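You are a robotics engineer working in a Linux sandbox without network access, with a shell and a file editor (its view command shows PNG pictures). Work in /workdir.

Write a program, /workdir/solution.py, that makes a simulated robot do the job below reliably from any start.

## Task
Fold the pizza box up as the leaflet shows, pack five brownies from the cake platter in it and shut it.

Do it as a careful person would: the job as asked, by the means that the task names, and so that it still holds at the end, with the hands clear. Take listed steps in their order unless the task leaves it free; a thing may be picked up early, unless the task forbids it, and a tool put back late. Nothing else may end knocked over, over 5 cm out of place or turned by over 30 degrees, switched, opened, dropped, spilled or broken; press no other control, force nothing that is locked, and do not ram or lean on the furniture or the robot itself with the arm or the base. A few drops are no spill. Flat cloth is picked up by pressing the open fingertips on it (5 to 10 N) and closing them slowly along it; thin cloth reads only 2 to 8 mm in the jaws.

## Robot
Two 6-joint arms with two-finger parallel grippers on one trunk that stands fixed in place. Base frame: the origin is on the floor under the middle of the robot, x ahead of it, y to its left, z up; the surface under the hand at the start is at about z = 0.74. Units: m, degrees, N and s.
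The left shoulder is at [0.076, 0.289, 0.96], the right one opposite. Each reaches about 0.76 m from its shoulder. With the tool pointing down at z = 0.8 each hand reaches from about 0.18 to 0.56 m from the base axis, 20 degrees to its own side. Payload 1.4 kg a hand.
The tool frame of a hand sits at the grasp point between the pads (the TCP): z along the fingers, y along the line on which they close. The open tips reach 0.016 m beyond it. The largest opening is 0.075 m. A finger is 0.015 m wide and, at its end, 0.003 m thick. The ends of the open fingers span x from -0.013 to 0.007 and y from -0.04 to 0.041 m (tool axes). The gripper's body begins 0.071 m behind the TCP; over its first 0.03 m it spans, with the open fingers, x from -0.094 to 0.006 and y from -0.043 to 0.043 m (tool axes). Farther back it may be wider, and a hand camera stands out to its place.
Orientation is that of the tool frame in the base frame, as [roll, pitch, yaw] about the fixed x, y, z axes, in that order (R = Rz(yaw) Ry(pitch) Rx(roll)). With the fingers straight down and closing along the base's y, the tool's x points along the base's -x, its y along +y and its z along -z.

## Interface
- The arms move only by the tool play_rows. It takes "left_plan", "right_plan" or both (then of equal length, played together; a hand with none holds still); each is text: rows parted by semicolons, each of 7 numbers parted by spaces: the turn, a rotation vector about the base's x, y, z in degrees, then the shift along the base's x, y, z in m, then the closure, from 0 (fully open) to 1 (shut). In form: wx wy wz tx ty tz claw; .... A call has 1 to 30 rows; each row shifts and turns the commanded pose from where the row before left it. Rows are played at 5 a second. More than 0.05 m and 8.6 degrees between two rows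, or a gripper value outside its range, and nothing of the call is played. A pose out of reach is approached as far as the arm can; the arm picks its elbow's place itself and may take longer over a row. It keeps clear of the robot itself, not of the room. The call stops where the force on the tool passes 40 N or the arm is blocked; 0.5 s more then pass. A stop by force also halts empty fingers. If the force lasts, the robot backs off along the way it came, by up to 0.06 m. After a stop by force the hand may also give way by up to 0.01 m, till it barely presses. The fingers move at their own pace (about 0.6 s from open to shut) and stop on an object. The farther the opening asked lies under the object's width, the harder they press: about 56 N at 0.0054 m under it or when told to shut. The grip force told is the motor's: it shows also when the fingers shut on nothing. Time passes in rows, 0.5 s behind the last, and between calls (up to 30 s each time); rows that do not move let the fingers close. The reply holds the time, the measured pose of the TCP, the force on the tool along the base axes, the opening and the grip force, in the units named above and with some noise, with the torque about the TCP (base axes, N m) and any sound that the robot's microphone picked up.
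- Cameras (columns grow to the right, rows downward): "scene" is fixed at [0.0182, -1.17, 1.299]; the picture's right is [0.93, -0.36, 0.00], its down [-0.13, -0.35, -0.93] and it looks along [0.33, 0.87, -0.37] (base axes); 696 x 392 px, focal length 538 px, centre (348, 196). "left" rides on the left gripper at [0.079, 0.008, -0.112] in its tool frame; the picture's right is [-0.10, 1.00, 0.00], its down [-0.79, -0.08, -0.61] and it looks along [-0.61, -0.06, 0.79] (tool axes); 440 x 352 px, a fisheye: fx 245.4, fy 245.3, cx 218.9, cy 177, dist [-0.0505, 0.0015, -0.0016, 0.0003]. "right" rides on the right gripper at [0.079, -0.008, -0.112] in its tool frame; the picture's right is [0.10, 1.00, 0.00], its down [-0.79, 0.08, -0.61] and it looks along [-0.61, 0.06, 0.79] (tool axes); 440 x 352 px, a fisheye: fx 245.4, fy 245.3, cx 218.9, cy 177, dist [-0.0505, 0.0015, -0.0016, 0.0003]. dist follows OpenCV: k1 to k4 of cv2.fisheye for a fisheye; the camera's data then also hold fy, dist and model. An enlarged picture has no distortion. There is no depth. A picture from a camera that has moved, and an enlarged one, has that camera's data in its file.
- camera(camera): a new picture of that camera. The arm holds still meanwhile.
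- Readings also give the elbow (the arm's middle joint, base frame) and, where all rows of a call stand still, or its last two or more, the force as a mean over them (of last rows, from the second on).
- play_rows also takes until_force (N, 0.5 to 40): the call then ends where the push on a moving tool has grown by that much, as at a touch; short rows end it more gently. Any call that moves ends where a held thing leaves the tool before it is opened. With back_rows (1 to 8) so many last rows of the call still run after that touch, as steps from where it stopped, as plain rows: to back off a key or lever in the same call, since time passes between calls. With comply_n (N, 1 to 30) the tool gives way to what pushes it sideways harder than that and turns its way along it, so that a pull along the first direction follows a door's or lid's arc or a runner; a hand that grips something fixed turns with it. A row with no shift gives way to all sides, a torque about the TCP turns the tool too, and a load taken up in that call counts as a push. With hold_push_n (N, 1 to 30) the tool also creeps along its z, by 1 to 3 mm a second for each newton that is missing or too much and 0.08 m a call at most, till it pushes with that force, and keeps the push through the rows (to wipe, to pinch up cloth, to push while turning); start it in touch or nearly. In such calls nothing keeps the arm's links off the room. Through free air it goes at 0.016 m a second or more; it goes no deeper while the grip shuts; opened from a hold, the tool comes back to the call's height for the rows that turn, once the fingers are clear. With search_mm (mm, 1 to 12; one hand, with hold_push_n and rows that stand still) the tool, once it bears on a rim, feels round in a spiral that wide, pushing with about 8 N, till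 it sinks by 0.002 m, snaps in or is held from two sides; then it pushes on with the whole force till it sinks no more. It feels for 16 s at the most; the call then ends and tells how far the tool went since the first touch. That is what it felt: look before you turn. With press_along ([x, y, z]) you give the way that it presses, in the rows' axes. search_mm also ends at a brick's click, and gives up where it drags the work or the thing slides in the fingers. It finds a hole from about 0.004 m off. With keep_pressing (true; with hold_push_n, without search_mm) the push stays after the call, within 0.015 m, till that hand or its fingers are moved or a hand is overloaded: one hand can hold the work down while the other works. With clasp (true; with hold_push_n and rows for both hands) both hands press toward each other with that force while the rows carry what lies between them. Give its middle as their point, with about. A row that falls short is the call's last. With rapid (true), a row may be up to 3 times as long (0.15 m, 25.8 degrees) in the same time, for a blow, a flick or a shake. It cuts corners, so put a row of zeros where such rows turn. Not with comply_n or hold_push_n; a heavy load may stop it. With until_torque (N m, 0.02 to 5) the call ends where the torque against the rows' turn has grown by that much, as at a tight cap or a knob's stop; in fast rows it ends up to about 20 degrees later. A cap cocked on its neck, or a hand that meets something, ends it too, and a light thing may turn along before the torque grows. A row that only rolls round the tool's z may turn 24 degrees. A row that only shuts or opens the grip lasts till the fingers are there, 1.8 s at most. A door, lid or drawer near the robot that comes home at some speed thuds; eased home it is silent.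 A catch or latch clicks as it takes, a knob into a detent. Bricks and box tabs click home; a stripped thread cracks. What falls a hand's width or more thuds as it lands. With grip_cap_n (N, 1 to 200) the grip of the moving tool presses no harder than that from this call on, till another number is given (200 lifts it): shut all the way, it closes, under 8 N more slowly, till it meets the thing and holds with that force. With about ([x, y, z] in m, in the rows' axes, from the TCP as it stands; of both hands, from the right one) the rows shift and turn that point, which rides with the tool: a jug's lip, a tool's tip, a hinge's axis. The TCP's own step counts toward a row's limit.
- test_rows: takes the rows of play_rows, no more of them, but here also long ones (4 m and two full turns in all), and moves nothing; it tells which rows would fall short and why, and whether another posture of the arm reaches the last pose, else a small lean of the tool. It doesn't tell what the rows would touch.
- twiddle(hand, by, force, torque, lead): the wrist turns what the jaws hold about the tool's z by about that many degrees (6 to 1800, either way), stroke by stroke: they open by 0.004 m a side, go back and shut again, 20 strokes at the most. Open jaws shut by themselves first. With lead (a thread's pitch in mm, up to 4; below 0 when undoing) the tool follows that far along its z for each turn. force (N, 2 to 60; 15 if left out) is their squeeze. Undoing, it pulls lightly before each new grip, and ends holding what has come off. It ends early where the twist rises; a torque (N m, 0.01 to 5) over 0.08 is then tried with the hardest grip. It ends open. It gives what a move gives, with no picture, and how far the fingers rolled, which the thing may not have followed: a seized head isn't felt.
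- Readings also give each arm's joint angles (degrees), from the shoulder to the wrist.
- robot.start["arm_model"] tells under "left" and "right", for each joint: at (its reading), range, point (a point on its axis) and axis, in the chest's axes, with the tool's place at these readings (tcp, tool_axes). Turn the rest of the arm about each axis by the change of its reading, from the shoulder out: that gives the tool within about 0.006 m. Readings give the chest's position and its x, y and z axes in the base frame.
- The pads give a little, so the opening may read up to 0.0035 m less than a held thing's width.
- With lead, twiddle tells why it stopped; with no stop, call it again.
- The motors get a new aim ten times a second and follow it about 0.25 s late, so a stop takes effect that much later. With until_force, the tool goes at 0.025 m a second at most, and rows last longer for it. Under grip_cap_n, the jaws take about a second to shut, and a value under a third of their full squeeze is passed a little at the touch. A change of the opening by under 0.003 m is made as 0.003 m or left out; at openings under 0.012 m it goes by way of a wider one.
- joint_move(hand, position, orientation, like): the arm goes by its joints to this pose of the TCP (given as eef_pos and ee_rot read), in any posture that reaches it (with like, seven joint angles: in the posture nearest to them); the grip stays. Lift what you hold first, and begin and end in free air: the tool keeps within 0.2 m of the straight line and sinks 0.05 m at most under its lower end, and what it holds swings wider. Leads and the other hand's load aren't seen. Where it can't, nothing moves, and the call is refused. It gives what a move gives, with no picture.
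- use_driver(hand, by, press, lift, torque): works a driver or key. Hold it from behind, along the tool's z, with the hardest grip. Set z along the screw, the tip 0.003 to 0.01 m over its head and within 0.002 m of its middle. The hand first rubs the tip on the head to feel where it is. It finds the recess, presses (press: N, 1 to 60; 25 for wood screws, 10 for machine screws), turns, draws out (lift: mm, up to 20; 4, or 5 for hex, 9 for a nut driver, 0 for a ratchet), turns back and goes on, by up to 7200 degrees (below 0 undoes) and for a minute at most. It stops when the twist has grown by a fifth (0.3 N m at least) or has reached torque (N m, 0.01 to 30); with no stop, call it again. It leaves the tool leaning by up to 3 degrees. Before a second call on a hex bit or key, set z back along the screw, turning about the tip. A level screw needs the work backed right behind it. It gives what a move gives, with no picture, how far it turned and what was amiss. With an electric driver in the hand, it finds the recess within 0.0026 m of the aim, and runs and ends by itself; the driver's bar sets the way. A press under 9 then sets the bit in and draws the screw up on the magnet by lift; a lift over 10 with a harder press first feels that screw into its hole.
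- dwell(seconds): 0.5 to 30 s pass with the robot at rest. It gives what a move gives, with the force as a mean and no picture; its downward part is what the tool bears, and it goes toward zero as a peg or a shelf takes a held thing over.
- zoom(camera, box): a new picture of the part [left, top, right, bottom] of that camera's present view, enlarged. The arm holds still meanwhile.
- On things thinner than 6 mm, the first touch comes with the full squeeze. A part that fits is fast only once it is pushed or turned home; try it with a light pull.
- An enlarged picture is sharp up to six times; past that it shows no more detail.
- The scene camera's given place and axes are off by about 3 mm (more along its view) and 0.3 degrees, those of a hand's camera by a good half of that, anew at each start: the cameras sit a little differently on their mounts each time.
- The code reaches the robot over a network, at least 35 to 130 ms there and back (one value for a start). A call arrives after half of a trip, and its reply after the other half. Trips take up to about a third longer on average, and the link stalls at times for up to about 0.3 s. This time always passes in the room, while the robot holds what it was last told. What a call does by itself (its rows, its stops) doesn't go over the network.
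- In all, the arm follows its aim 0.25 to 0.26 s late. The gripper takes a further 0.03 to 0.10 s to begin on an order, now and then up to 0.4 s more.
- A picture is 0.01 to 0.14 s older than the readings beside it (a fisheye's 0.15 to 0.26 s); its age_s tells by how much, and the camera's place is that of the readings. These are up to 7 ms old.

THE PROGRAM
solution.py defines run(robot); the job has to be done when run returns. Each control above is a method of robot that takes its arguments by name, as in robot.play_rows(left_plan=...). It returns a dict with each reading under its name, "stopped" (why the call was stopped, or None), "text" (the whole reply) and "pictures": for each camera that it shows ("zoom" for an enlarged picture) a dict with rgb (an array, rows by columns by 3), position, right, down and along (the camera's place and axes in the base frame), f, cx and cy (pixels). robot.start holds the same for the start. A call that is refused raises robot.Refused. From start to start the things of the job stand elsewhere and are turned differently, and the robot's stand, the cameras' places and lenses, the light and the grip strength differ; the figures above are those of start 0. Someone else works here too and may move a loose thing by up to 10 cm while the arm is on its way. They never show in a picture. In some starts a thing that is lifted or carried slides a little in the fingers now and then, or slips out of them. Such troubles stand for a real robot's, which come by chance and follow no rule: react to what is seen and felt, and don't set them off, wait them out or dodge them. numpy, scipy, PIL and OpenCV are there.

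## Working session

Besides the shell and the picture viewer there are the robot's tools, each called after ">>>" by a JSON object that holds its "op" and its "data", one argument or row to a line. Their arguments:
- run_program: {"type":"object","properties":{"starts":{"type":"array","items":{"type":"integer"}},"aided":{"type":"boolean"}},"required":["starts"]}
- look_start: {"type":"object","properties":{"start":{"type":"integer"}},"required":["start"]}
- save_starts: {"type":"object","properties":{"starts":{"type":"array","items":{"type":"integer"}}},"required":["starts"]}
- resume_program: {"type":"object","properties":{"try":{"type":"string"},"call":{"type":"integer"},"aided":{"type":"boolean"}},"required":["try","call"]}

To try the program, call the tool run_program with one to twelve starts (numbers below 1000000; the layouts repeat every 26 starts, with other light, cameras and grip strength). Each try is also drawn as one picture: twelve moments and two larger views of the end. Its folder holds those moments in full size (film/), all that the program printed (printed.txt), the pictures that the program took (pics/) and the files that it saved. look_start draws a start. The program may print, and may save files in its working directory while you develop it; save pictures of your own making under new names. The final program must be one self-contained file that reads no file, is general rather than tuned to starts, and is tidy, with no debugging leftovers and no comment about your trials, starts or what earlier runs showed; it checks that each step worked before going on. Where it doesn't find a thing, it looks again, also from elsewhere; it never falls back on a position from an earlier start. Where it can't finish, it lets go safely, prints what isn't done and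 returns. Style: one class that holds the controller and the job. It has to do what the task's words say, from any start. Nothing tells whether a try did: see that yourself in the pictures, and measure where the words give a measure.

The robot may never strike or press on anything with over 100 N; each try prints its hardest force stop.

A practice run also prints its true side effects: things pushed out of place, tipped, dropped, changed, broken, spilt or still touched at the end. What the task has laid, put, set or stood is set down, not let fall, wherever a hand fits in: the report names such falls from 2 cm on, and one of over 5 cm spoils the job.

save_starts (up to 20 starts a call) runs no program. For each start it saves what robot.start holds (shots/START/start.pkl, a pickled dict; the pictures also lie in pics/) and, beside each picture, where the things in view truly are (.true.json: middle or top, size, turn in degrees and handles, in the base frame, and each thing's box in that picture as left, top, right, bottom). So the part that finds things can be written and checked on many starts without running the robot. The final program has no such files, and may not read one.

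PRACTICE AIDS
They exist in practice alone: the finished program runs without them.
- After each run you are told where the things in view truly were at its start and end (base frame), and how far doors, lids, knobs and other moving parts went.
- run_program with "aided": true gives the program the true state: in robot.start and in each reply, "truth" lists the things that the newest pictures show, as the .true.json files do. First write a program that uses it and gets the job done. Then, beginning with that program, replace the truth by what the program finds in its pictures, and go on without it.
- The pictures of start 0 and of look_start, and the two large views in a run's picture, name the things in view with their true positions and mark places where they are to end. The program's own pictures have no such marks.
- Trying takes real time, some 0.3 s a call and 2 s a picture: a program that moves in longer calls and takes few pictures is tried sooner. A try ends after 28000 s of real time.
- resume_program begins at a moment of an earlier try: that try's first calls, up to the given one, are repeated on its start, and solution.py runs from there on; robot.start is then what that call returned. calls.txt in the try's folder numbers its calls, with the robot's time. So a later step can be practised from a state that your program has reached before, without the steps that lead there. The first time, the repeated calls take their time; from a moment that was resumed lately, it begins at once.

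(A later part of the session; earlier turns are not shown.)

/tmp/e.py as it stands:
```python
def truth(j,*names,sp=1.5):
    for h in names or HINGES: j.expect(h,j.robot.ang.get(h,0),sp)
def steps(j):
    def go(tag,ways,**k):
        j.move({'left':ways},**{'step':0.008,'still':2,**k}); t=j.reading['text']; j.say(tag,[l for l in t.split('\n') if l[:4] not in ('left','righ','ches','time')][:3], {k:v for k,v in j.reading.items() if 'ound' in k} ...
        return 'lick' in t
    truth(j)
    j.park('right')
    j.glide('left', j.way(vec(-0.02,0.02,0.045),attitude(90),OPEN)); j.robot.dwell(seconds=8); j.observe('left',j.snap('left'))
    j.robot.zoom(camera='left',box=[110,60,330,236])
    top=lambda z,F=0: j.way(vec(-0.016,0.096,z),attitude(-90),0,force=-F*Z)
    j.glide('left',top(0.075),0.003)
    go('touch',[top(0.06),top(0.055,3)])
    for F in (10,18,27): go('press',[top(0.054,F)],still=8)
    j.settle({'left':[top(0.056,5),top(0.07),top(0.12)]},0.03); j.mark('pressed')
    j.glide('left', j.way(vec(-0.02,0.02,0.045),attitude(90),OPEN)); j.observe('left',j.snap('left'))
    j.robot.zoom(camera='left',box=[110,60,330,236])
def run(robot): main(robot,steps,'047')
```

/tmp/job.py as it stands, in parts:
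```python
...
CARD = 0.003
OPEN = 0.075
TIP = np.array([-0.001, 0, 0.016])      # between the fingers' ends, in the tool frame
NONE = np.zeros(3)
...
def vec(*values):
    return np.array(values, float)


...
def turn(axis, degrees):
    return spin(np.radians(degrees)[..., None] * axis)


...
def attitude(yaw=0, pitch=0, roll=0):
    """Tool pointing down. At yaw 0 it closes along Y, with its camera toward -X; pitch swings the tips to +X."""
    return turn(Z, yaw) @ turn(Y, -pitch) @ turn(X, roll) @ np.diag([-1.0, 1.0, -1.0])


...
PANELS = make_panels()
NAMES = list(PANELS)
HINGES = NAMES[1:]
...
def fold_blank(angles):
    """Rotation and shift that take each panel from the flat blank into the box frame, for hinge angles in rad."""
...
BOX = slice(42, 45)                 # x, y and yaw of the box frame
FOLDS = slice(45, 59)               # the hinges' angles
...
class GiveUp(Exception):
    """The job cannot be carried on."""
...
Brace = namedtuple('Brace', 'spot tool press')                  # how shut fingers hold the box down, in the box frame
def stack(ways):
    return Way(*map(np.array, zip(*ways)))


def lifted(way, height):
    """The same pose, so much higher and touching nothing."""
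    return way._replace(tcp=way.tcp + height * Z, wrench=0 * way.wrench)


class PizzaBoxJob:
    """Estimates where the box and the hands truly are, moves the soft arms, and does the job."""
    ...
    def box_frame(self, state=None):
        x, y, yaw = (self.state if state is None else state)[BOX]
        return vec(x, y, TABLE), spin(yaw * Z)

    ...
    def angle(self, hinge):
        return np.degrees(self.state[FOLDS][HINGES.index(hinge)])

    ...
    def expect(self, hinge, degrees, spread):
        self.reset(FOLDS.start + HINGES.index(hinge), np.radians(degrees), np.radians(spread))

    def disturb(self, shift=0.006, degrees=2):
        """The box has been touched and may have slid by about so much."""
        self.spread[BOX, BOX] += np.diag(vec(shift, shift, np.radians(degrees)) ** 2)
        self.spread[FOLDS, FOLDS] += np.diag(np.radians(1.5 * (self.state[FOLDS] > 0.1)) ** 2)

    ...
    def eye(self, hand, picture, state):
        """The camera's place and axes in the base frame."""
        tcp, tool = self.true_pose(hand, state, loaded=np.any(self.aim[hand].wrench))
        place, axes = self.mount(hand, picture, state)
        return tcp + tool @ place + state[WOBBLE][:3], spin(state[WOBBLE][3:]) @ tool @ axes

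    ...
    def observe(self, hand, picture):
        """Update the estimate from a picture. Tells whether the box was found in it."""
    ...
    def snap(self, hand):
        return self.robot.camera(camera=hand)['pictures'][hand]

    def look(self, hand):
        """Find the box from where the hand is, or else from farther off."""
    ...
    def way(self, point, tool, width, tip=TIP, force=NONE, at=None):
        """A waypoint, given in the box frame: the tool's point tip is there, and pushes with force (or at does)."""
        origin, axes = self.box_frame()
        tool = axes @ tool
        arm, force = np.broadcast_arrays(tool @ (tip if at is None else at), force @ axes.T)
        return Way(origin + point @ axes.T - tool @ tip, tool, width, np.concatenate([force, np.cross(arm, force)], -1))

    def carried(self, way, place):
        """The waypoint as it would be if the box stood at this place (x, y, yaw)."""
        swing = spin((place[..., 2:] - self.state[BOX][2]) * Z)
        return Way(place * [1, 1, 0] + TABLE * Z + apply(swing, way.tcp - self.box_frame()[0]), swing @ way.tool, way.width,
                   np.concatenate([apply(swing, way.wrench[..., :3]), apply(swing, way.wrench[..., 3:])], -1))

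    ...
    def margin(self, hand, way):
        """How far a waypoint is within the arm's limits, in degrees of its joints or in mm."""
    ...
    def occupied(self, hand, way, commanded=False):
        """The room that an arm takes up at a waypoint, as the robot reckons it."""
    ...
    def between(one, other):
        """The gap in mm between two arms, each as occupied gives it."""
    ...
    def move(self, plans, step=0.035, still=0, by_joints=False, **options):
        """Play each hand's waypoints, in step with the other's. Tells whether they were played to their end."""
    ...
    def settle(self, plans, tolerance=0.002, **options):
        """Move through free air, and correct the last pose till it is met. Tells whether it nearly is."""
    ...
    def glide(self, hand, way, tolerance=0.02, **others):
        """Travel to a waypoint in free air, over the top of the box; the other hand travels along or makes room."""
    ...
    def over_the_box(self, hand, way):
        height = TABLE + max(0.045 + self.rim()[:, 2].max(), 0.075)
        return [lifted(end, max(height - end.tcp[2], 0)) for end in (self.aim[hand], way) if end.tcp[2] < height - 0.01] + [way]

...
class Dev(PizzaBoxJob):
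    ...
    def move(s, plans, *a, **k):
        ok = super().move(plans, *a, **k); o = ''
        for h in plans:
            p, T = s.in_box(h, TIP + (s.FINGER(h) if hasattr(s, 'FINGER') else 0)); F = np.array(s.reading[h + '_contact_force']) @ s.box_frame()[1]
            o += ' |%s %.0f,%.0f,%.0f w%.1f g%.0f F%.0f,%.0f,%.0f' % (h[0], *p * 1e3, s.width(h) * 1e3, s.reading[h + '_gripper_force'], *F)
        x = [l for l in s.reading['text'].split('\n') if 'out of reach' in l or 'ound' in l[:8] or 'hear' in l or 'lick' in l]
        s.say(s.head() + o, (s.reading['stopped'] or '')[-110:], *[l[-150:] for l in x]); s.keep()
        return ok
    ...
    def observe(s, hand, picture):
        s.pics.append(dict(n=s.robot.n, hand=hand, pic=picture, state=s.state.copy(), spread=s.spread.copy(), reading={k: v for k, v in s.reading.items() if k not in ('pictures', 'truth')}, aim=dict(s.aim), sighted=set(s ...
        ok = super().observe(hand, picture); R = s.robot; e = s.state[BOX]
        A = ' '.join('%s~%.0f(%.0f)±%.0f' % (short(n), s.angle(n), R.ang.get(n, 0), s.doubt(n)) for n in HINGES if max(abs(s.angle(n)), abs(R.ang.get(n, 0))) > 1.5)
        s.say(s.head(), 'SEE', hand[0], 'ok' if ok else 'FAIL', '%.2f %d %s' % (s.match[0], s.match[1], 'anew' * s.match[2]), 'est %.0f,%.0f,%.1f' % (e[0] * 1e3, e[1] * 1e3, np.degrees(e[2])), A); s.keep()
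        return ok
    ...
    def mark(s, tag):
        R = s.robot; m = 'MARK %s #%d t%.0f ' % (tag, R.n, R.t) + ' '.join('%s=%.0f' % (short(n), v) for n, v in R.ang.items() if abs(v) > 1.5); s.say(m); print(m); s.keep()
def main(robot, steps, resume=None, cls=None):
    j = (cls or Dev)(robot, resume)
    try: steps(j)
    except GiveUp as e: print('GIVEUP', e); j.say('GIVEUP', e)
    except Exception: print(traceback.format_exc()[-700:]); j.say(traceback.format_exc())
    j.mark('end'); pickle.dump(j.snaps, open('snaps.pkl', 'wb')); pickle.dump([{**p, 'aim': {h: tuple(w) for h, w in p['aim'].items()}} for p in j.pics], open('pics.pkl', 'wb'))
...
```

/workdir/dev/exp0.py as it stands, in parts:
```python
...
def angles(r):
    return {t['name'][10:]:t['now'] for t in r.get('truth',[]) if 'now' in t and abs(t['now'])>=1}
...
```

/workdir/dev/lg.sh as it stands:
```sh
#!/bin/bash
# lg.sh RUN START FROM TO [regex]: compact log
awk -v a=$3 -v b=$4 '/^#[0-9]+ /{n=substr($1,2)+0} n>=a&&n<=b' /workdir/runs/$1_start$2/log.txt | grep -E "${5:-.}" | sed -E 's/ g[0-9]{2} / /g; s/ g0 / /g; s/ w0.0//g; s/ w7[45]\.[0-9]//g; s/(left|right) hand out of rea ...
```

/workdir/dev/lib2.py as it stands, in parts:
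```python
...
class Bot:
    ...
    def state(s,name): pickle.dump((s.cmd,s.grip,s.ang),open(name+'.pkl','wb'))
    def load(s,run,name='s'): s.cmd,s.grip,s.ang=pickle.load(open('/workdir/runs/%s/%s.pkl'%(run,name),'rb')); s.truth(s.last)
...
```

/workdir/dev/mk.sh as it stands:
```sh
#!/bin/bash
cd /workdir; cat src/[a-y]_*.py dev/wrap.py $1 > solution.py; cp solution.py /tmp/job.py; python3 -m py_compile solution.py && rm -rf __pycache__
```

```bash
cd /workdir
cat > src/g_lid.py <<'E'

    # ------------------------------------------------------------ the lid

    # For each panel of the lid, as the blank lies flat: a point of its crease, the jaws astride of it, their leading edge.
    ASTRIDE = {
        'far wing': (vec(0.092, -0.298, 0), attitude(roll=90), vec(0.007, 0, 0.016)),
        'near wing': (vec(-0.092, -0.293, 0), turn(Z, -31) @ attitude(roll=90), vec(-0.01, 0, 0.016)),
        'flap': (vec(-0.012, -0.3457, 0), attitude(roll=90), TIP),
    }

    def posed(self, name, angles):
        """Rotation and shift that take a panel from the flat blank into the box frame, with some hinges at these angles."""
        folds = self.state[FOLDS].copy()
        folds[[HINGES.index(hinge) for hinge in angles]] = np.radians(list(angles.values()))
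        return (part[NAMES.index(name)] for part in fold_blank(folds))

    def tilted(self, way, tilt):
        """The waypoint as it would be if the box were tipped on its front edge."""
        origin, axes = self.box_frame()
        pivot, swing = origin + 0.103 * axes[:, 1], turn(axes[:, 0], -tilt)
        return way._replace(tcp=pivot + swing @ (way.tcp - pivot) + 0.0001 * tilt * Z, tool=swing @ way.tool)

    def jaw_way(self, hinge, raised, twist, width, off=0.0, bent=None):
        """The jaws are astride of a panel of the lid, which is twisted so far; off draws them away from it."""
        crease, tool, lead = self.ASTRIDE[hinge]
        rotation, shift = self.posed('lid', {'back wall': raised, 'lid': self.angle('lid') if bent is None else bent})
        swing = turn(np.cross(PANELS[hinge].outward, Z), twist)
        return self.way(rotation @ (crease + swing @ (0.011 * PANELS[hinge].outward - off * Y)) + shift,
                        rotation @ swing @ tool, width, lead)

    def vee_way(self, hinge, raised, slant, width, gap=0.0, off=0.0):
        """One finger is behind the lid, gap away from it, and the other beyond the standing panel."""
        crease, tool, lead = self.ASTRIDE[hinge]
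        rotation, shift = self.posed('lid', {'back wall': raised})
        swing = turn(np.cross(PANELS[hinge].outward, Z), -slant)
        point = crease - 0.03 * PANELS[hinge].outward - (CARD / 2 + gap) * Z - off * swing @ Y
        return self.way(rotation @ point + shift, rotation @ swing @ tool, width, lead - max(width, 0.006) / 2 * Y)

    def wall_grip_phases(self):
        """Waypoints to grip the front wall, to tip the box so that its lid is in the air, to hold it down and to let go."""
        grip = partial(self.wall_way, 0, 98)
        return [[grip(100, 0, 45), grip(65, 0, 45)], [grip(17, 0, 45)], [grip(17, 0, 0)],
                [self.tilted(grip(17, 0, 0), tilt) for tilt in np.linspace(0, self.TILT, 6)],
                [grip(17, 0, 0, lift=-12)], [grip(17, 0, 0), grip(17, 0, 40), grip(100, 0, 40)]]

    TILT = 38

    def raise_phases(self):
        """Waypoints to grip the flap of the tipped box, to follow it down, to raise the back wall and to let go."""
        hanging = [self.tilted(self.jaw_way('flap', -8, 14, width, off, -4), self.TILT)
                   for width, off in ((OPEN, 0.08), (OPEN, 0.05), (OPEN, 0), (0, 0))]
        return [hanging[:2], hanging[2:3], hanging[3:],
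                [self.tilted(self.jaw_way('flap', 36 - 44 * share, 14 * share, 0, bent=-4 * share), self.TILT * share)
                 for share in np.linspace(1, 0, 6)],
                [self.jaw_way('flap', raised, 0, 0, bent=bent)
                 for raised, bent in ((50, 4), (63, 6), (76, 8), (88, 10), (91, 15), (76, 6), (60, 3), (45, 0))],
                [self.jaw_way('flap', 45, 0, OPEN, off, 0) for off in (0, 0.06)]]

    def twist_phases(self, hinge, raised, bend):
        """Waypoints to grip a panel of the raised lid, to twist it over and back to where it rests, and to let go."""
        rest, settled = self.angle('back wall'), 0.6 * bend - 4
        return [[self.jaw_way(hinge, rest, 0, 0.06, off) for off in (0.08, 0.055)], [self.jaw_way(hinge, rest, 0, 0.06)],
                [self.jaw_way(hinge, rest, 0, 0)],
                [self.jaw_way(hinge, rest + (raised - rest) * min(2 * twist / bend, 1), twist, 0) for twist in np.linspace(0, bend, 9)],
                [self.jaw_way(hinge, raised + share * (rest - raised), bend + share * (settled - bend), 0) for share in (0.33, 0.67, 1)],
                [self.jaw_way(hinge, rest, settled, 0.025, off) for off in (0, 0.055)]]

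    def squeeze_phases(self, hinge, raised):
        """Waypoints to come astride of the lid and a standing panel, to squeeze them flat and to let go."""
        rest, vee = self.angle('back wall'), partial(self.vee_way, hinge)
        return [[vee(rest, 5, OPEN, 0.013, off) for off in (0.1, 0.075)], [vee(rest, 5, OPEN, 0.013)],
                [vee((rest + raised) / 2, 25, OPEN), vee(raised, 48, OPEN)],
                [vee(raised, slant, width) for slant, width in ((46, 0.06), (38, 0.05), (22, 0.038), (8, 0.022), (0, 0.008))],
                [vee(raised, 0, 0)],
                [vee(raised, 0, 0.03), vee(raised, 0, OPEN), vee((rest + raised) / 2, 0, OPEN), vee(rest, 0, OPEN, 0.012),
                 vee(rest, 0, OPEN, 0.012, 0.07)]]
E
cat > /tmp/t.py <<'E'
import sys,pickle; sys.path.insert(0,'/tmp')
from job import *
j=PizzaBoxJob.__new__(PizzaBoxJob)
S=pickle.load(open('/workdir/runs/048_start1/snaps.pkl','rb')); d=pickle.loads(S[max(S)]); j.__dict__.update(d)
def m(hand,ph): return [int(j.margin(hand,stack(p)).min()) for p in ph]
for place in ((0.36,0.0,0),(0.36,0.1,0),(0.42,0.1,0),(0.42,0.2,0),(0.32,0.15,0)):
    j.state[BOX]=place; j.expect('back wall',0,1); print(place,'grip',m('left',j.wall_grip_phases()),'raise',m('right',j.raise_phases()))
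    j.expect('back wall',44,1)
    for h,r,b,r2 in (('far wing',44,112,60),('far wing',65,112,75),('near wing',44,112,60),('near wing',65,112,75),('flap',30,115,85)):
        print('   ',h,r,m('right',j.twist_phases(h,r,b)),r2,m('right',j.squeeze_phases(h,r2)))
E
dev/mk.sh /tmp/e.py; python3 /tmp/t.py
```

```text
(0.36, 0.0, 0) grip [34, 50, 50, 50, 40, 34] raise [-24, -2, -2, -2, -28, 0]
    far wing 44 [-7, 16, 16, -2, 14, 6] 60 [-5, 22, 23, 24, 24, 4]
    far wing 65 [-7, 16, 16, 16, 21, 6] 75 [-5, 22, 17, 17, 18, 4]
    near wing 44 [29, 15, 15, 15, 28, 29] 60 [32, 20, 20, 24, 25, 20]
    near wing 65 [29, 15, 15, -14, 6, 29] 75 [32, 20, 23, 33, 38, 20]
    flap 30 [-6, 14, 14, 14, 18, 6] 85 [-5, 22, 26, 16, 16, 5]
(0.36, 0.1, 0) grip [38, 50, 50, 50, 42, 38] raise [-6, 18, 18, 18, -74, 16]
    far wing 44 [13, 34, 34, 19, 35, 24] 60 [13, 39, 30, 31, 31, 22]
    far wing 65 [13, 34, 34, 19, 33, 24] 75 [13, 39, 15, 15, 15, 10]
    near wing 44 [15, 5, 5, -7, 1, 23] 60 [24, 13, 17, 22, 29, 15]
    near wing 65 [15, 5, 5, -31, -14, 23] 75 [24, 13, 26, 41, 50, 15]
    flap 30 [10, 33, 33, -3, 2, -2] 85 [13, 37, 39, 10, 10, 5]
(0.42, 0.1, 0) grip [32, 48, 48, 48, 40, 32] raise [-11, 13, 13, 13, -108, 12]
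    far wing 44 [-13, 10, 10, 10, 26, 11] 60 [0, 28, 17, 18, 19, 11]
    far wing 65 [-13, 10, 10, -20, 22, 11] 75 [0, 28, -22, -20, -19, -34]
    near wing 44 [22, 15, 15, -3, 6, 28] 60 [33, 24, 27, 32, 39, 26]
    near wing 65 [22, 15, 15, -25, -7, 28] 75 [33, 24, 35, 50, 50, 26]
    flap 30 [6, 28, 28, -12, -4, -11] 85 [9, 37, 39, -4, -4, -18]
(0.42, 0.2, 0) grip [34, 50, 50, 37, 40, 34] raise [9, 33, 33, 33, -179, 28]
    far wing 44 [-2, 10, 10, 8, 26, 18] 60 [17, 39, -1, 0, 1, -15]
    far wing 65 [-2, 10, 10, -55, 2, 18] 75 [17, 39, -60, -61, -59, -79]
    near wing 44 [23, 22, 22, -20, -10, 11] 60 [33, 31, 36, 41, 50, 33]
    near wing 65 [23, 22, 22, -36, -20, 11] 75 [33, 31, 46, 50, 50, 33]
    flap 30 [24, 43, 43, -42, -30, -39] 85 [30, 39, 44, -55, -54, -77]
(0.32, 0.15, 0) grip [42, 42, 42, 31, 34, 42] raise [4, 31, 31, 31, -90, 26]
    far wing 44 [28, 42, 42, 31, 44, 37] 60 [27, 43, 39, 39, 39, 35]
    far wing 65 [28, 42, 42, 26, 40, 37] 75 [27, 43, 20, 19, 19, 14]
    near wing 44 [9, 2, 2, -23, -14, 4] 60 [17, 9, 15, 20, 30, 11]
    near wing 65 [9, 2, 2, -42, -27, 4] 75 [17, 9, 26, 44, 50, 11]
    flap 30 [20, 42, 42, -9, -2, -4] 85 [26, 38, 43, 10, 10, 3]
```

```bash
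cd /workdir; cat > /tmp/t.py <<'E'
import sys,pickle; sys.path.insert(0,'/tmp')
from job import *
j=PizzaBoxJob.__new__(PizzaBoxJob)
S=pickle.load(open('/workdir/runs/048_start1/snaps.pkl','rb')); d=pickle.loads(S[max(S)]); j.__dict__.update(d)
places=np.array([(x,y,np.radians(a)) for x in (0.33,0.37,0.41) for y in (0.03,0.08,0.13) for a in (0,)])
print(' '*28,*['%4d/%d'%(p[0]*100,p[1]*100) for p in places])
def m(tag,hand,ph):
    w=stack([x for p in ph for x in p]); print('%-28s'%tag,*['%6d'%v for v in j.margin(hand,j.carried(w,places[:,None])).min(1)])
for dl in (0,25,40):
    j.ASTRIDE['flap']=(vec(-0.012,-0.3457,0),turn(Z,-dl)@attitude(roll=90),TIP)
    j.expect('back wall',0,1); m('raise %d'%dl,'right',j.raise_phases()); j.expect('back wall',44,1)
    m('flap tw %d'%dl,'right',j.twist_phases('flap',25,115)); m('flap sq %d'%dl,'right',j.squeeze_phases('flap',80))
for r in (30,44): m('near tw %d'%r,'right',j.twist_phases('near wing',r,112))
m('near sq','right',j.squeeze_phases('near wing',60))
for r in (44,55): m('far tw %d'%r,'right',j.twist_phases('far wing',r,112))
m('far sq','right',j.squeeze_phases('far wing',60))
E
python3 /tmp/t.py
```

```text
                               33/3   33/8   33/13   37/3   37/8   37/13   41/3   41/8   41/13
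raise 0                         -29    -44    -80    -33    -66   -101    -58    -89   -123
flap tw 0                         0      1     -3     -2      0     -7     -5     -6    -15
flap sq 0                         0      9     15      0      8      9     -3      6     -9
raise 25                          4     -8    -34      3    -16    -48      0    -27    -64
flap tw 25                       24     24     19     29     26     21     32     27     21
flap sq 25                       28     27     25     32     34     34     33     35     37
raise 40                         19     10     -6     22     12     -9     25     13    -21
flap tw 40                       -7      1      0     24     24     23     31     28     27
flap sq 40                       16     12     12     22     19     19     29     27     27
near tw 30                       -6     -4      1     11      7      4     17     14      5
near tw 44                        8     -4    -17     10     -1    -12     10      0     -9
near sq                          12      8      9     17     14     15     24     22     23
far tw 44                         3     15     23     -2      7     16    -22    -11      0
far tw 55                         5     15     23     -2      7     16    -22    -11      0
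far sq                            4     13     22      0      8     17    -12      0      9
```

```bash
cd /workdir; python3 - <<'E'
s=open('src/g_lid.py').read()
s=s.replace("'flap': (vec(-0.012, -0.3457, 0), attitude(roll=90), TIP),","'flap': (vec(-0.012, -0.3457, 0), turn(Z, -35) @ attitude(roll=90), vec(0.004, 0, 0.016)),")
s+='''
    def raise_lid(self, place):
        above, down, grip, tip, hold, _ = self.wall_grip_phases()
        self.glide('left', above[0])
        self.look('left')
        above, down, grip, tip, hold, _ = self.wall_grip_phases()
        self.settle({'left': above[1:]}, 0.003)
        self.move({'left': down}, step=0.02)
        self.move({'left': grip}, still=2)
        self.move({'left': tip}, step=0.02)
        self.state[BOX] = place
        above, down, grip, tip, hold, _ = self.wall_grip_phases()
        self.settle({'left': tip[-1:]}, 0.004, step=0.02)
        near, around, pinch, lower, rise, away = self.raise_phases()
        self.settle({'right': near[:1]}, 0.01, step=0.06, by_joints=True)
        self.settle({'right': near[1:] + around}, 0.005)
        self.move({'right': pinch}, still=2)
        self.move({'left': tip[::-1] + hold, 'right': lower}, step=0.015)
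        self.bracing['left'] = Brace(NONE, np.eye(3), 12)
        self.move({'right': rise[:5]}, step=0.02, still=1)
        self.move({'right': rise[5:]}, step=0.025)
        self.settle({'right': away}, 0.03)
        self.disturb(0.006, 2)
        self.expect('back wall', 44, 5)
        self.expect('lid', 2, 3)
        self.expect('flap', 2, 3)

    def fold_lid_panel(self, hinge, twisted_at, squeezed_at):
        near = self.twist_phases(hinge, twisted_at, 112)[0]
        self.settle({'right': near[:1]}, 0.01, step=0.05, by_joints=True)
        self.observe('right', self.snap('right'))
        near, around, grip, twist, back, away = self.twist_phases(hinge, twisted_at, 112)
        self.settle({'right': near[1:] + around}, 0.004)
        self.move({'right': grip}, still=2)
        self.move({'right': twist}, step=0.02, still=1)
        self.move({'right': back}, step=0.02)
        self.move({'right': away}, step=0.02)
        self.expect(hinge, 62, 6)
        near, around, slant, close, flat, away = self.squeeze_phases(hinge, squeezed_at)
        self.settle({'right': near[:1]}, 0.01, step=0.05, by_joints=True)
        self.observe('right', self.snap('right'))
        near, around, slant, close, flat, away = self.squeeze_phases(hinge, squeezed_at)
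        self.settle({'right': near[1:] + around}, 0.004)
        self.move({'right': slant}, step=0.02, still=1)
        self.move({'right': close}, step=0.012, still=1)
        self.move({'right': flat}, still=4)
        self.settle({'right': away}, 0.03, step=0.025)
        self.expect(hinge, 96, 6)
        self.observe('right', self.snap('right'))
'''
open('src/g_lid.py','w').write(s)
E
cat > /tmp/e.py <<'E'
def truth(j,*names,sp=1.5):
    for h in names or HINGES: j.expect(h,j.robot.ang.get(h,0),sp)
def steps(j):
    truth(j)
    j.raise_lid(vec(0.365,0.08,0)); j.mark('raised')
    for a in (('far wing',50,60),('near wing',32,60),('flap',25,80)):
        j.fold_lid_panel(*a); j.mark(a[0])
def run(robot): main(robot,steps,'048')
E
dev/mk.sh /tmp/e.py; python3 dev/fake.py 1 048 247 2>&1 | tail -3; grep -c . /tmp/dry/log.txt; grep -E "reach|Trace" /tmp/dry/log.txt | head -3
```

```text
MARK flap #306 t528 IW=90 WT=89 FW=89 fFE=90 nFE=90 nBE=71 fBE=78 fS=89 nS=89
MARK end #306 t528 IW=90 WT=89 FW=89 fFE=90 nFE=90 nBE=71 fBE=78 fS=89 nS=89
cpu 0.7311078340000001
65
```

>>> {"op": "resume_program", "data": {
  "try": "048_start1",
  "call": 247,
  "aided": true
}}

```text
start 1: the program ran to its end; ended at 540 s after 61 calls; force stops 0; side effects: bake box front is still touched; bake box inner is still touched; picture: runs/049_start1/film.png
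truly, at the start (base frame, m): pizza box middle [0.325, -0.022, 0.741], turned 175.0 degrees; brownie middle [0.565, 0.005, 0.757], turned -91.0 degrees; pizza box inside top [0.325, -0.024, 0.743], turned 175.0 degrees; brownie middle [0.564, 0.083, 0.757], turned -92.0 degrees; brownie middle [0.566, -0.072, 0.757], turned -88.0 degrees; brownie middle [0.566, 0.16, 0.757], turned -87.0 degrees; brownie middle [0.565, -0.15, 0.757], turned -87.0 degrees; pizza box inner wall middle [0.341, 0.162, 0.741], turned to 0.0 degrees (shut 90.0, open 0.0); pizza box wall top middle [0.338, 0.133, 0.741], turned to -0.0 degrees (shut 90.0, open 0.0); pizza box front wall middle [0.336, 0.105, 0.741], turned to -0.0 degrees (shut 90.0, open 0.0); pizza box left front ear middle [0.457, 0.094, 0.741], turned to -0.0 degrees (shut 90.0, open 0.0); pizza box right front ear middle [0.214, 0.115, 0.741], turned to -0.0 degrees (shut 90.0, open 0.0); pizza box back wall middle [0.314, -0.149, 0.741], turned to -0.0 degrees (shut 90.0, open 0.0); pizza box lid middle [0.304, -0.27, 0.741], turned to 0.0 degrees (shut 90.0, open 0.0); pizza box right back ear middle [0.193, -0.138, 0.741], turned to 0.0 degrees (shut 90.0, open 0.0); pizza box left back ear middle [0.436, -0.159, 0.741], turned to 0.0 degrees (shut 90.0, open 0.0)
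truly, at the end (base frame, m): pizza box middle [0.377, 0.075, 0.744], turned -179.0 degrees; brownie middle [0.565, 0.005, 0.757], turned -91.0 degrees; pizza box inside top [0.377, 0.073, 0.745], turned -179.0 degrees; brownie middle [0.564, 0.083, 0.757], turned -92.0 degrees; brownie middle [0.566, -0.072, 0.757], turned -88.0 degrees; brownie middle [0.566, 0.16, 0.757], turned -87.0 degrees; brownie middle [0.565, -0.15, 0.757], turned -87.0 degrees; pizza box inner wall middle [0.376, 0.171, 0.768], turned to 92.9 degrees (shut 90.0, open 0.0); pizza box front wall middle [0.376, 0.177, 0.767], turned to 89.5 degrees (shut 90.0, open 0.0); pizza box wall top middle [0.376, 0.175, 0.793], turned to 87.7 degrees (shut 90.0, open 0.0); pizza box right front ear middle [0.308, 0.173, 0.768], turned to 89.6 degrees (shut 90.0, open 0.0); pizza box right side middle [0.28, 0.074, 0.769], turned to 89.1 degrees (shut 90.0, open 0.0); pizza box lid flap middle [0.381, -0.257, 0.863], turned to -0.7 degrees (shut 90.0, open 0.0); pizza box left side middle [0.474, 0.077, 0.769], turned to 89.2 degrees (shut 90.0, open 0.0); pizza box lid middle [0.38, -0.158, 0.799], turned to 34.2 degrees (shut 90.0, open 0.0); pizza box right lid wing middle [0.268, -0.163, 0.8], turned to 0.0 degrees (shut 90.0, open 0.0)
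truly, parts that move: pizza box inner wall turns from 90 (shut) to 0 (open) degrees: 0 at the start, 0 to 107 on the way, 92.9 at the end; pizza box wall top turns from 90 (shut) to 0 (open) degrees: -0 at the start, -0 to 91 on the way, 87.7 at the end; pizza box front wall turns from 90 (shut) to 0 (open) degrees: -0 at the start, -0 to 90.5 on the way, 89.5 at the end; pizza box left front ear turns from 90 (shut) to 0 (open) degrees: -0 at the start, -0 to -0 on the way, -0 at the end; pizza box right front ear turns from 90 (shut) to 0 (open) degrees: -0 at the start, -0 to 89.9 on the way, 89.6 at the end; pizza box back wall turns from 90 (shut) to 0 (open) degrees: -0 at the start, -3.9 to 0.1 on the way, -3.9 at the end; pizza box lid turns from 90 (shut) to 0 (open) degrees: 0 at the start, -3.9 to 94.2 on the way, 34.2 at the end; pizza box right back ear turns from 90 (shut) to 0 (open) degrees: 0 at the start, 0 to 72.1 on the way, 72.1 at the end
MARK raised #262 t446 IW=93 WT=88 FW=90 fFE=90 nFE=90 BW=-4 L=35 nBE=72 fBE=78 fS=89 nS=89
MARK far wing #277 t476 IW=93 WT=88 FW=90 fFE=90 nFE=90 BW=-4 L=35 nBE=72 fBE=78 fS=89 nS=89
MARK near wing #292 t508 IW=93 WT=88 FW=90 fFE=90 nFE=90 BW=-4 L=34 nBE=72 fBE=78 fS=89 nS=89
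MARK flap #308 t540 IW=93 WT=88 FW=90 fFE=90 nFE=90 BW=-4 L=34 nBE=72 fBE=78 fS=89 nS=89
MARK end #308 t540 IW=93 WT=88 FW=90 fFE=90 nFE=90 BW=-4 L=34 nBE=72 fBE=78 fS=89 nS=89
```

```bash
cd /workdir; W=190 dev/lg.sh 049 1 247 400 | sed -E 's/ (FW|WT|IW|[fn]S|[fn][FB]E)~[^ ]*//g'
```

```text
#248 raise_lid B373,-2,0.0 WT=89 IW=90 FW=89 nFE=90 nS=89 fS=89 nBE=71 fBE=78 |l -16,101,100 w45.1 F-0,1,1 
#249 raise_lid SEE l ok 0.93 195 est 359,-2,-0.5
#250 raise_lid |l -16,98,67 w45.1 F0,1,0 
#251 raise_lid |l -15,97,15 w45.1 F0,0,1 
#252 raise_lid B373,1,0.0 IW=92 |l -17,98,13 w8.6 F-1,0,0 
#253 raise_lid B373,26,0.0 tilt36 |l -16,113,15 w8.6 F1,-1,0 
#254 raise_lid B377,108,1.0 tilt36 BW=-4 |l -18,113,14 w8.6 F-1,-0,-0 
#255 raise_lid B379,106,1.0 tilt38 |l -14,110,19 w8.6 F2,1,-1 
#256 raise_lid L=-2 |r -9,-348,303 F0,-2,1 
#257 raise_lid B379,107,1.0 tilt38 |r -8,-285,251 F1,-1,-0 
#258 raise_lid B379,106,1.0 tilt37 IW=93 FL=13 WT=88 L=-4 |r -8,-285,250 w2.2 F-0,0,0 
#259 raise_lid B379,84,1.0 tilt2 FW=90 FL=-2 L=26 |l -17,99,13 w8.4 F0,1,6 |r -10,-312,149 w2.2 F-1,-1,1 
#260 raise_lid B377,78,1.0 tilt7 IW=90 FL=-4 WT=91 L=94 |r -8,-76,242 w2.2 F-1,-5,-1 OOR other 0.014
#261 raise_lid B377,71,0.0 tilt6 IW=92 FL=-1 WT=88 L=42 |r -15,-297,189 w2.2 F1,1,0 
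#262 raise_lid B377,71,1.0 tilt4 L=35 |r -15,-342,233 F-1,0,-0 
MARK raised #262 IW=93 WT=88 FW=90 fFE=90 nFE=90 BW=-4 L=35 nBE=72 fBE=78 fS=89 nS=89
#263 fold_lid_ B378,72,1.0 tilt3 |r 111,-295,200 w59.9 F-3,-1,-0 
#264 fold_lid_ SEE r ok 0.87 101 est 367,77,1.3 BW~46(-4)±2 L~2(35)±3
#265 fold_lid_ |r 114,-235,146 w59.9 F2,-1,0 
#266 fold_lid_ |r 110,-235,143 F2,0,-0 
#267 fold_lid_ |r 83,-210,164 F1,0,-1 
#268 fold_lid_ |r 98,-222,158 F-2,-0,-1 
#269 fold_lid_ B378,73,1.0 tilt3 |r 98,-258,198 w25.1 F-1,-0,-1 
#270 fold_lid_ |r 71,-284,236 F-3,1,-0 
#271 fold_lid_ SEE r ok 0.67 128 est 368,79,0.9 BW~46(-4)±2 L~1(35)±3 FL~2(-1)±2 fW~63(0)±3
#272 fold_lid_ |r 73,-221,160 F0,-0,-0 
#273 fold_lid_ |r 94,-181,182 F-2,-0,-2 
#274 fold_lid_ B378,73,1.0 tilt2 |r 71,-195,173 w8.1 F1,-1,0 
#275 fold_lid_ B377,73,1.0 tilt2 |r 71,-196,173 F1,-0,-0 
#276 fold_lid_ |r 70,-263,213 F-1,0,-0 
#277 fold_lid_ SEE r ok 0.66 126 est 368,80,0.9 BW~46(-4)±2 L~1(35)±3 FL~2(-1)±2 fW~96(0)±6
MARK far wing #277 IW=93 WT=88 FW=90 fFE=90 nFE=90 BW=-4 L=35 nBE=72 fBE=78 fS=89 nS=89
#278 fold_lid_ |r -110,-284,196 w59.1 F0,1,-0 
#279 fold_lid_ SEE r FAIL 0.17 42 anew est 368,80,0.9 BW~46(-4)±2 L~1(35)±3 FL~2(-1)±2 fW~96(0)±6
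#280 fold_lid_ |r -111,-229,138 w59.1 F0,0,1 
#281 fold_lid_ |r -111,-229,140 F-0,1,0 
#282 fold_lid_ B377,74,1.0 tilt2 |r -85,-249,120 F-2,0,-0 
#283 fold_lid_ |r -99,-217,153 F2,0,0 
#284 fold_lid_ |r -101,-254,193 w25.1 F0,1,-1 
#285 fold_lid_ |r -72,-280,230 F0,0,0 
#286 fold_lid_ SEE r FAIL 0.20 34 anew est 368,80,0.9 BW~46(-4)±2 L~1(34)±3 FL~2(-1)±2 fW~96(0)±6
#287 fold_lid_ |r -73,-215,152 F1,-1,1 
#288 fold_lid_ |r -95,-175,172 F-1,-1,-0 
#289 fold_lid_ |r -70,-188,166 w8.1 F-0,-1,0 
#290 fold_lid_ |r -70,-189,166 F-0,0,0 
#291 fold_lid_ |r -70,-256,207 F-1,2,-0 
#292 fold_lid_ SEE r FAIL 0.39 30 anew est 368,80,0.9 BW~46(-4)±2 L~1(34)±3 FL~2(-1)±2 fW~96(0)±6
MARK near wing #292 IW=93 WT=88 FW=90 fFE=90 nFE=90 BW=-4 L=34 nBE=72 fBE=78 fS=89 nS=89
#293 fold_lid_ |r -7,-329,247 w59.9 F-1,1,-1 
#294 fold_lid_ SEE r ok 0.62 54 est 368,79,0.9 BW~46(-4)±2 L~2(34)±2 FL~2(-1)±2 fW~95(0)±4 
#295 fold_lid_ |r -10,-280,194 w59.9 F-0,-0,2 
#296 fold_lid_ |r -9,-276,188 w59.9 F-1,-2,1 
#297 fold_lid_ |r -8,-278,190 F0,-1,0 
#298 fold_lid_ B377,74,1.0 tilt1 |r -7,-309,120 F-1,-1,1 
#299 fold_lid_ |r -6,-260,195 F1,2,0 
#300 fold_lid_ B377,75,1.0 tilt1 |r -6,-243,245 w25.1 F-0,-1,-2 
#301 fold_lid_ |r -8,-306,246 F0,0,0 
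#302 fold_lid_ SEE r FAIL 0.18 43 anew est 368,79,0.9 BW~46(-4)±2 L~2(34)±2 FL~62(-1)±6 fW~95(0)±4
#303 fold_lid_ |r -7,-236,177 F-0,-1,2 
#304 fold_lid_ |r -6,-118,244 F-1,-1,-0 
#305 fold_lid_ |r -8,-132,218 w8.1 F-1,-1,0 
#306 fold_lid_ |r -7,-133,218 F-1,1,0 
#307 fold_lid_ |r -9,-277,231 F-0,1,-1 
#308 fold_lid_ SEE r FAIL 0.18 41 anew est 368,79,0.9 BW~46(-4)±2 L~2(34)±2 FL~96(-1)±6 fW~95(0)±4
MARK flap #308 IW=93 WT=88 FW=90 fFE=90 nFE=90 BW=-4 L=34 nBE=72 fBE=78 fS=89 nS=89
MARK end #308 IW=93 WT=88 FW=90 fFE=90 nFE=90 BW=-4 L=34 nBE=72 fBE=78 fS=89 nS=89
```

```bash
cd /workdir
cat > src/g_lid.py <<'E'

    # ------------------------------------------------------------ the back wall and the lid

    # For a panel as the blank lies flat: a point of its crease, the jaws astride of it, and their leading edge there.
    ASTRIDE = {
        'far back ear': (vec(0.146, -0.098, 0), turn(Y, 90) @ attitude(90), vec(-0.027, 0, -0.012)),
        'near back ear': (vec(-0.146, -0.098, 0), turn(Y, -90) @ attitude(90), vec(-0.027, 0, -0.012)),
        'far wing': (vec(0.092, -0.298, 0), attitude(roll=90), vec(0.007, 0, 0.016)),
        'near wing': (vec(-0.092, -0.293, 0), turn(Z, -31) @ attitude(roll=90), vec(-0.01, 0, 0.016)),
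        'flap': (vec(-0.012, -0.3457, 0), turn(Z, -35) @ attitude(roll=90), vec(0.004, 0, 0.016)),
    }
    TILT = 38

    def posed(self, name, angles):
        """Rotation and shift that take a panel from the flat blank into the box frame, with some hinges at these angles."""
        folds = self.state[FOLDS].copy()
        folds[[HINGES.index(hinge) for hinge in angles]] = np.radians(list(angles.values()))
        return (part[NAMES.index(name)] for part in fold_blank(folds))

    def tilted(self, way, tilt):
        """The waypoint as it would be if the box were tipped on its front edge."""
        origin, axes = self.box_frame()
        pivot, swing = origin + 0.103 * axes[:, 1], turn(axes[:, 0], -tilt)
        return way._replace(tcp=pivot + swing @ (way.tcp - pivot) + 0.0001 * tilt * Z, tool=swing @ way.tool)

    def jaw_way(self, hinge, raised, twist, width, off=0.0, bent=None, pull=0):
        """The jaws are astride of a panel of the lid, which is twisted so far; off draws them away from it."""
        crease, tool, lead = self.ASTRIDE[hinge]
        rotation, shift = self.posed('lid', {'back wall': raised, 'lid': self.angle('lid') if bent is None else bent})
        swing = turn(np.cross(PANELS[hinge].outward, Z), twist)
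        return self.way(rotation @ (crease + 0.011 * swing @ PANELS[hinge].outward) + shift, rotation @ swing @ tool, width,
                        lead + off * Z, -pull * rotation[:, 1], lead)

    def vee_way(self, hinge, raised, slant, width, gap=0.0, off=0.0):
        """One finger is behind a panel's parent, gap away from it, and the other beyond the standing panel."""
        (crease, tool, lead), panel = self.ASTRIDE[hinge], PANELS[hinge]
        rotation, shift = self.posed(panel.parent, {'back wall': raised})
        return self.way(rotation @ (crease - 0.03 * panel.outward - (CARD / 2 + gap) * Z) + shift,
                        rotation @ turn(np.cross(panel.outward, Z), -slant) @ tool, width,
                        lead + vec(0, -np.sign(tool[2, 1]) * max(width, 0.006) / 2, off))

    def wall_grip_phases(self):
        """Waypoints to grip the front wall, to tip the box so that its lid is in the air, to hold it down and to let go."""
        grip = partial(self.wall_way, 0, 98)
        return [[grip(100, 0, 45), grip(65, 0, 45)], [grip(17, 0, 45)], [grip(17, 0, 0)],
                [self.tilted(grip(17, 0, 0), tilt) for tilt in np.linspace(0, self.TILT, 6)],
                [self.way(vec(-0.016, 0.098, 0.017), attitude(), 0, force=-14 * Z, at=TIP - 0.06 * Y)],
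                [grip(17, 0, 0), grip(17, 0, 40), grip(100, 0, 40)]]

    def raise_phases(self):
        """Waypoints to grip the flap of the tipped box, to follow it down, to raise the back wall and to let go."""
        hanging = [self.tilted(self.jaw_way('flap', -4, 10, width, off, -3), self.TILT)
                   for width, off in ((OPEN, 0.08), (OPEN, 0.05), (OPEN, 0), (0, 0))]
        return [hanging[:2], hanging[2:3], hanging[3:],
                [self.tilted(self.jaw_way('flap', 36 - 40 * share, 10 * share, 0, 0, -3 * share, 2 - 2 * share), self.TILT * share)
                 for share in np.linspace(1, 0, 6)],
                [self.jaw_way('flap', raised, twist, 0, 0, bent, 2)
                 for raised, bent, twist in ((50, 4, 0), (63, 6, -4), (76, 8, -8), (90, 12, -12))],
                [self.jaw_way('flap', raised, 0, 0, 0, bent) for raised, bent in ((76, 6), (60, 3), (45, 0))],
                [self.jaw_way('flap', 45, 0, OPEN, off, 0) for off in (0, 0.06)]]

    def twist_phases(self, hinge, raised, bend):
        """Waypoints to grip a panel of the raised lid, to twist it over and back to where it rests, and to let go."""
        rest, settled = self.angle('back wall'), 0.6 * bend - 4
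        return [[self.jaw_way(hinge, rest, 0, 0.06, off) for off in (0.08, 0.055)], [self.jaw_way(hinge, rest, 0, 0.06)],
                [self.jaw_way(hinge, rest, 0, 0)],
                [self.jaw_way(hinge, rest + (raised - rest) * min(2 * twist / bend, 1), twist, 0) for twist in np.linspace(0, bend, 9)],
                [self.jaw_way(hinge, raised + share * (rest - raised), bend + share * (settled - bend), 0) for share in (0.33, 0.67, 1)],
                [self.jaw_way(hinge, rest, settled, 0.025, off) for off in (0, 0.055)]]

    def squeeze_phases(self, hinge, raised):
        """Waypoints to come astride of a standing panel and its parent, to squeeze them flat and to let go."""
        rest, vee = self.angle('back wall'), partial(self.vee_way, hinge)
        slant, gap = (55, 0.006) if 'ear' in hinge else (5, 0.013)
        return [[vee(rest, slant, OPEN, gap, off) for off in (0.09, 0.065)], [vee(rest, slant, OPEN, gap)],
                [vee((rest + raised) / 2, (slant + 48) / 2, OPEN), vee(raised, 48, OPEN)],
                [vee(raised, *step) for step in ((46, 0.06), (38, 0.05), (22, 0.038), (8, 0.022), (0, 0.008))],
                [vee(raised, 0, 0)],
                [vee(raised, 0, 0.03), vee(raised, 0, OPEN), vee((rest + raised) / 2, 0, OPEN), vee(rest, 0, OPEN, gap),
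                 vee(rest, 0, OPEN, gap, 0.07)]]

    def carry_box(self, place):
        self.glide('left', self.wall_grip_phases()[0][0])
        self.look('left')
        above, down, grip, tip, hold, _ = self.wall_grip_phases()
        self.settle({'left': above[1:]}, 0.003)
        self.move({'left': down}, step=0.02)
        self.move({'left': grip}, still=2)
        self.move({'left': [lifted(tip[1], 0.006)]}, step=0.02)
        self.state[BOX] = place
        above, down, grip, tip, hold, _ = self.wall_grip_phases()
        self.settle({'left': [lifted(tip[1], 0.006)]}, 0.004, step=0.02)
        self.move({'left': tip[:1] + hold}, step=0.012)
        self.bracing['left'] = Brace(NONE, np.eye(3), 12)
        self.disturb(0.006, 2)

    def raise_lid(self):
        tip, hold = self.wall_grip_phases()[3:5]
        near, around, pinch, lower, rise, back, away = self.raise_phases()
        self.glide('right', near[0], 0.03)
        self.move({'left': tip}, step=0.02)
        self.settle({'right': near[1:] + around}, 0.005)
        self.move({'right': pinch}, still=2)
        self.move({'left': tip[::-1] + hold, 'right': lower}, step=0.015)
        self.move({'right': rise}, step=0.02, still=2)
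        self.move({'right': back}, step=0.025)
        self.settle({'right': away}, 0.03)
        self.disturb(0.006, 2)
        self.expect('back wall', 44, 6)
        self.expect('lid', 3, 5)
        self.expect('flap', 0, 3)

    def peer(self, way):
        self.settle({'right': self.over_the_box('right', way) if self.angle('back wall') < 10 else [way]}, 0.01, step=0.05, by_joints=True)
        self.observe('right', self.snap('right'))

    def twist(self, hinge, raised):
        self.peer(self.twist_phases(hinge, raised, 112)[0][0])
        near, around, grip, twist, back, away = self.twist_phases(hinge, raised, 112)
        self.settle({'right': near[1:] + around}, 0.004)
        self.move({'right': grip}, still=2)
        self.move({'right': twist}, step=0.02, still=1)
        self.move({'right': back + away}, step=0.02)
        self.expect(hinge, 62, 6)

    def squeeze(self, hinge, raised):
        self.peer(self.squeeze_phases(hinge, raised)[0][0])
        near, around, slant, close, flat, away = self.squeeze_phases(hinge, raised)
        self.settle({'right': near[1:] + around}, 0.004)
        self.move({'right': slant + close}, step=0.014)
        self.move({'right': flat}, still=3)
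        self.settle({'right': away}, 0.03, step=0.025)
        self.expect(hinge, 94, 6)
E
cat > /tmp/t.py <<'E'
import sys,pickle; sys.path.insert(0,'/tmp')
from job import *
j=PizzaBoxJob.__new__(PizzaBoxJob)
S=pickle.load(open('/workdir/runs/048_start1/snaps.pkl','rb')); d=pickle.loads(S[max(S)]); j.__dict__.update(d)
j.state[BOX]=0.365,0.08,0
hold=j.wall_grip_phases()[4][0]
def m(tag,ph):
    print('%-12s'%tag,[int(j.margin('right',stack(p)).min()) for p in ph],'gap',[int(j.between(j.occupied('right',stack(p),True),j.occupied('left',hold,True)).min()) for p in ph])
for e in ('far','near'): m(e+' ear',j.squeeze_phases(e+' back ear',0))
m('raise',j.raise_phases()); j.expect('back wall',44,1)
for h,a,b in (('far wing',50,60),('near wing',32,60),('flap',25,80)): m(h,j.twist_phases(h,a,112)); m(h,j.squeeze_phases(h,b))
E
cat > /tmp/e.py <<'E'
def truth(j,*names,sp=1.5):
    for h in names or HINGES: j.expect(h,j.robot.ang.get(h,0),sp)
def need(j,h,lo):
    j.mark(h)
    if j.robot.ang.get(h,0)<lo and not os.path.exists('/tmp/dry/on'): raise GiveUp(h)
def steps(j):
    truth(j)
    j.carry_box(vec(0.365,0.08,0))
    for e in ('far','near'): j.squeeze(e+' back ear',0); j.mark(e)
    j.observe('right',j.snap('right')); need(j,'near back ear',82)
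    j.raise_lid(); j.mark('raised')
    if j.robot.ang['lid']>22: raise GiveUp('lid')
    for h,a,b in (('far wing',50,60),('near wing',32,60),('flap',25,80)):
        j.twist(h,a); j.squeeze(h,b); j.observe('right',j.snap('right')); j.mark(h)
def run(robot): main(robot,steps,'048')
E
dev/mk.sh /tmp/e.py; python3 /tmp/t.py
```

```text
far ear      [8, 9, 13, 5, 4, 11] gap [46, 48, 42, 27, 32, 30]
near ear     [36, 29, 39, 41, 39, 36] gap [52, 54, 50, 31, 31, 25]
raise        [35, 44, 44, 27, 29, 31, 31] gap [343, 302, 318, 318, 83, 169, 284]
far wing     [8, 30, 30, 20, 34, 20] gap [293, 251, 274, 193, 202, 216]
far wing     [12, 36, 28, 29, 29, 18] gap [283, 229, 192, 192, 218, 161]
near wing    [13, 6, 6, 6, 17, 28] gap [299, 252, 272, 262, 244, 239]
near wing    [-14, 10, 14, 22, 28, 16] gap [326, 260, 193, 192, 209, 154]
flap         [34, 30, 30, 30, 39, 37] gap [332, 292, 311, 154, 190, 237]
flap         [27, 24, 30, 34, 50, 26] gap [297, 246, 154, 137, 148, 90]
```

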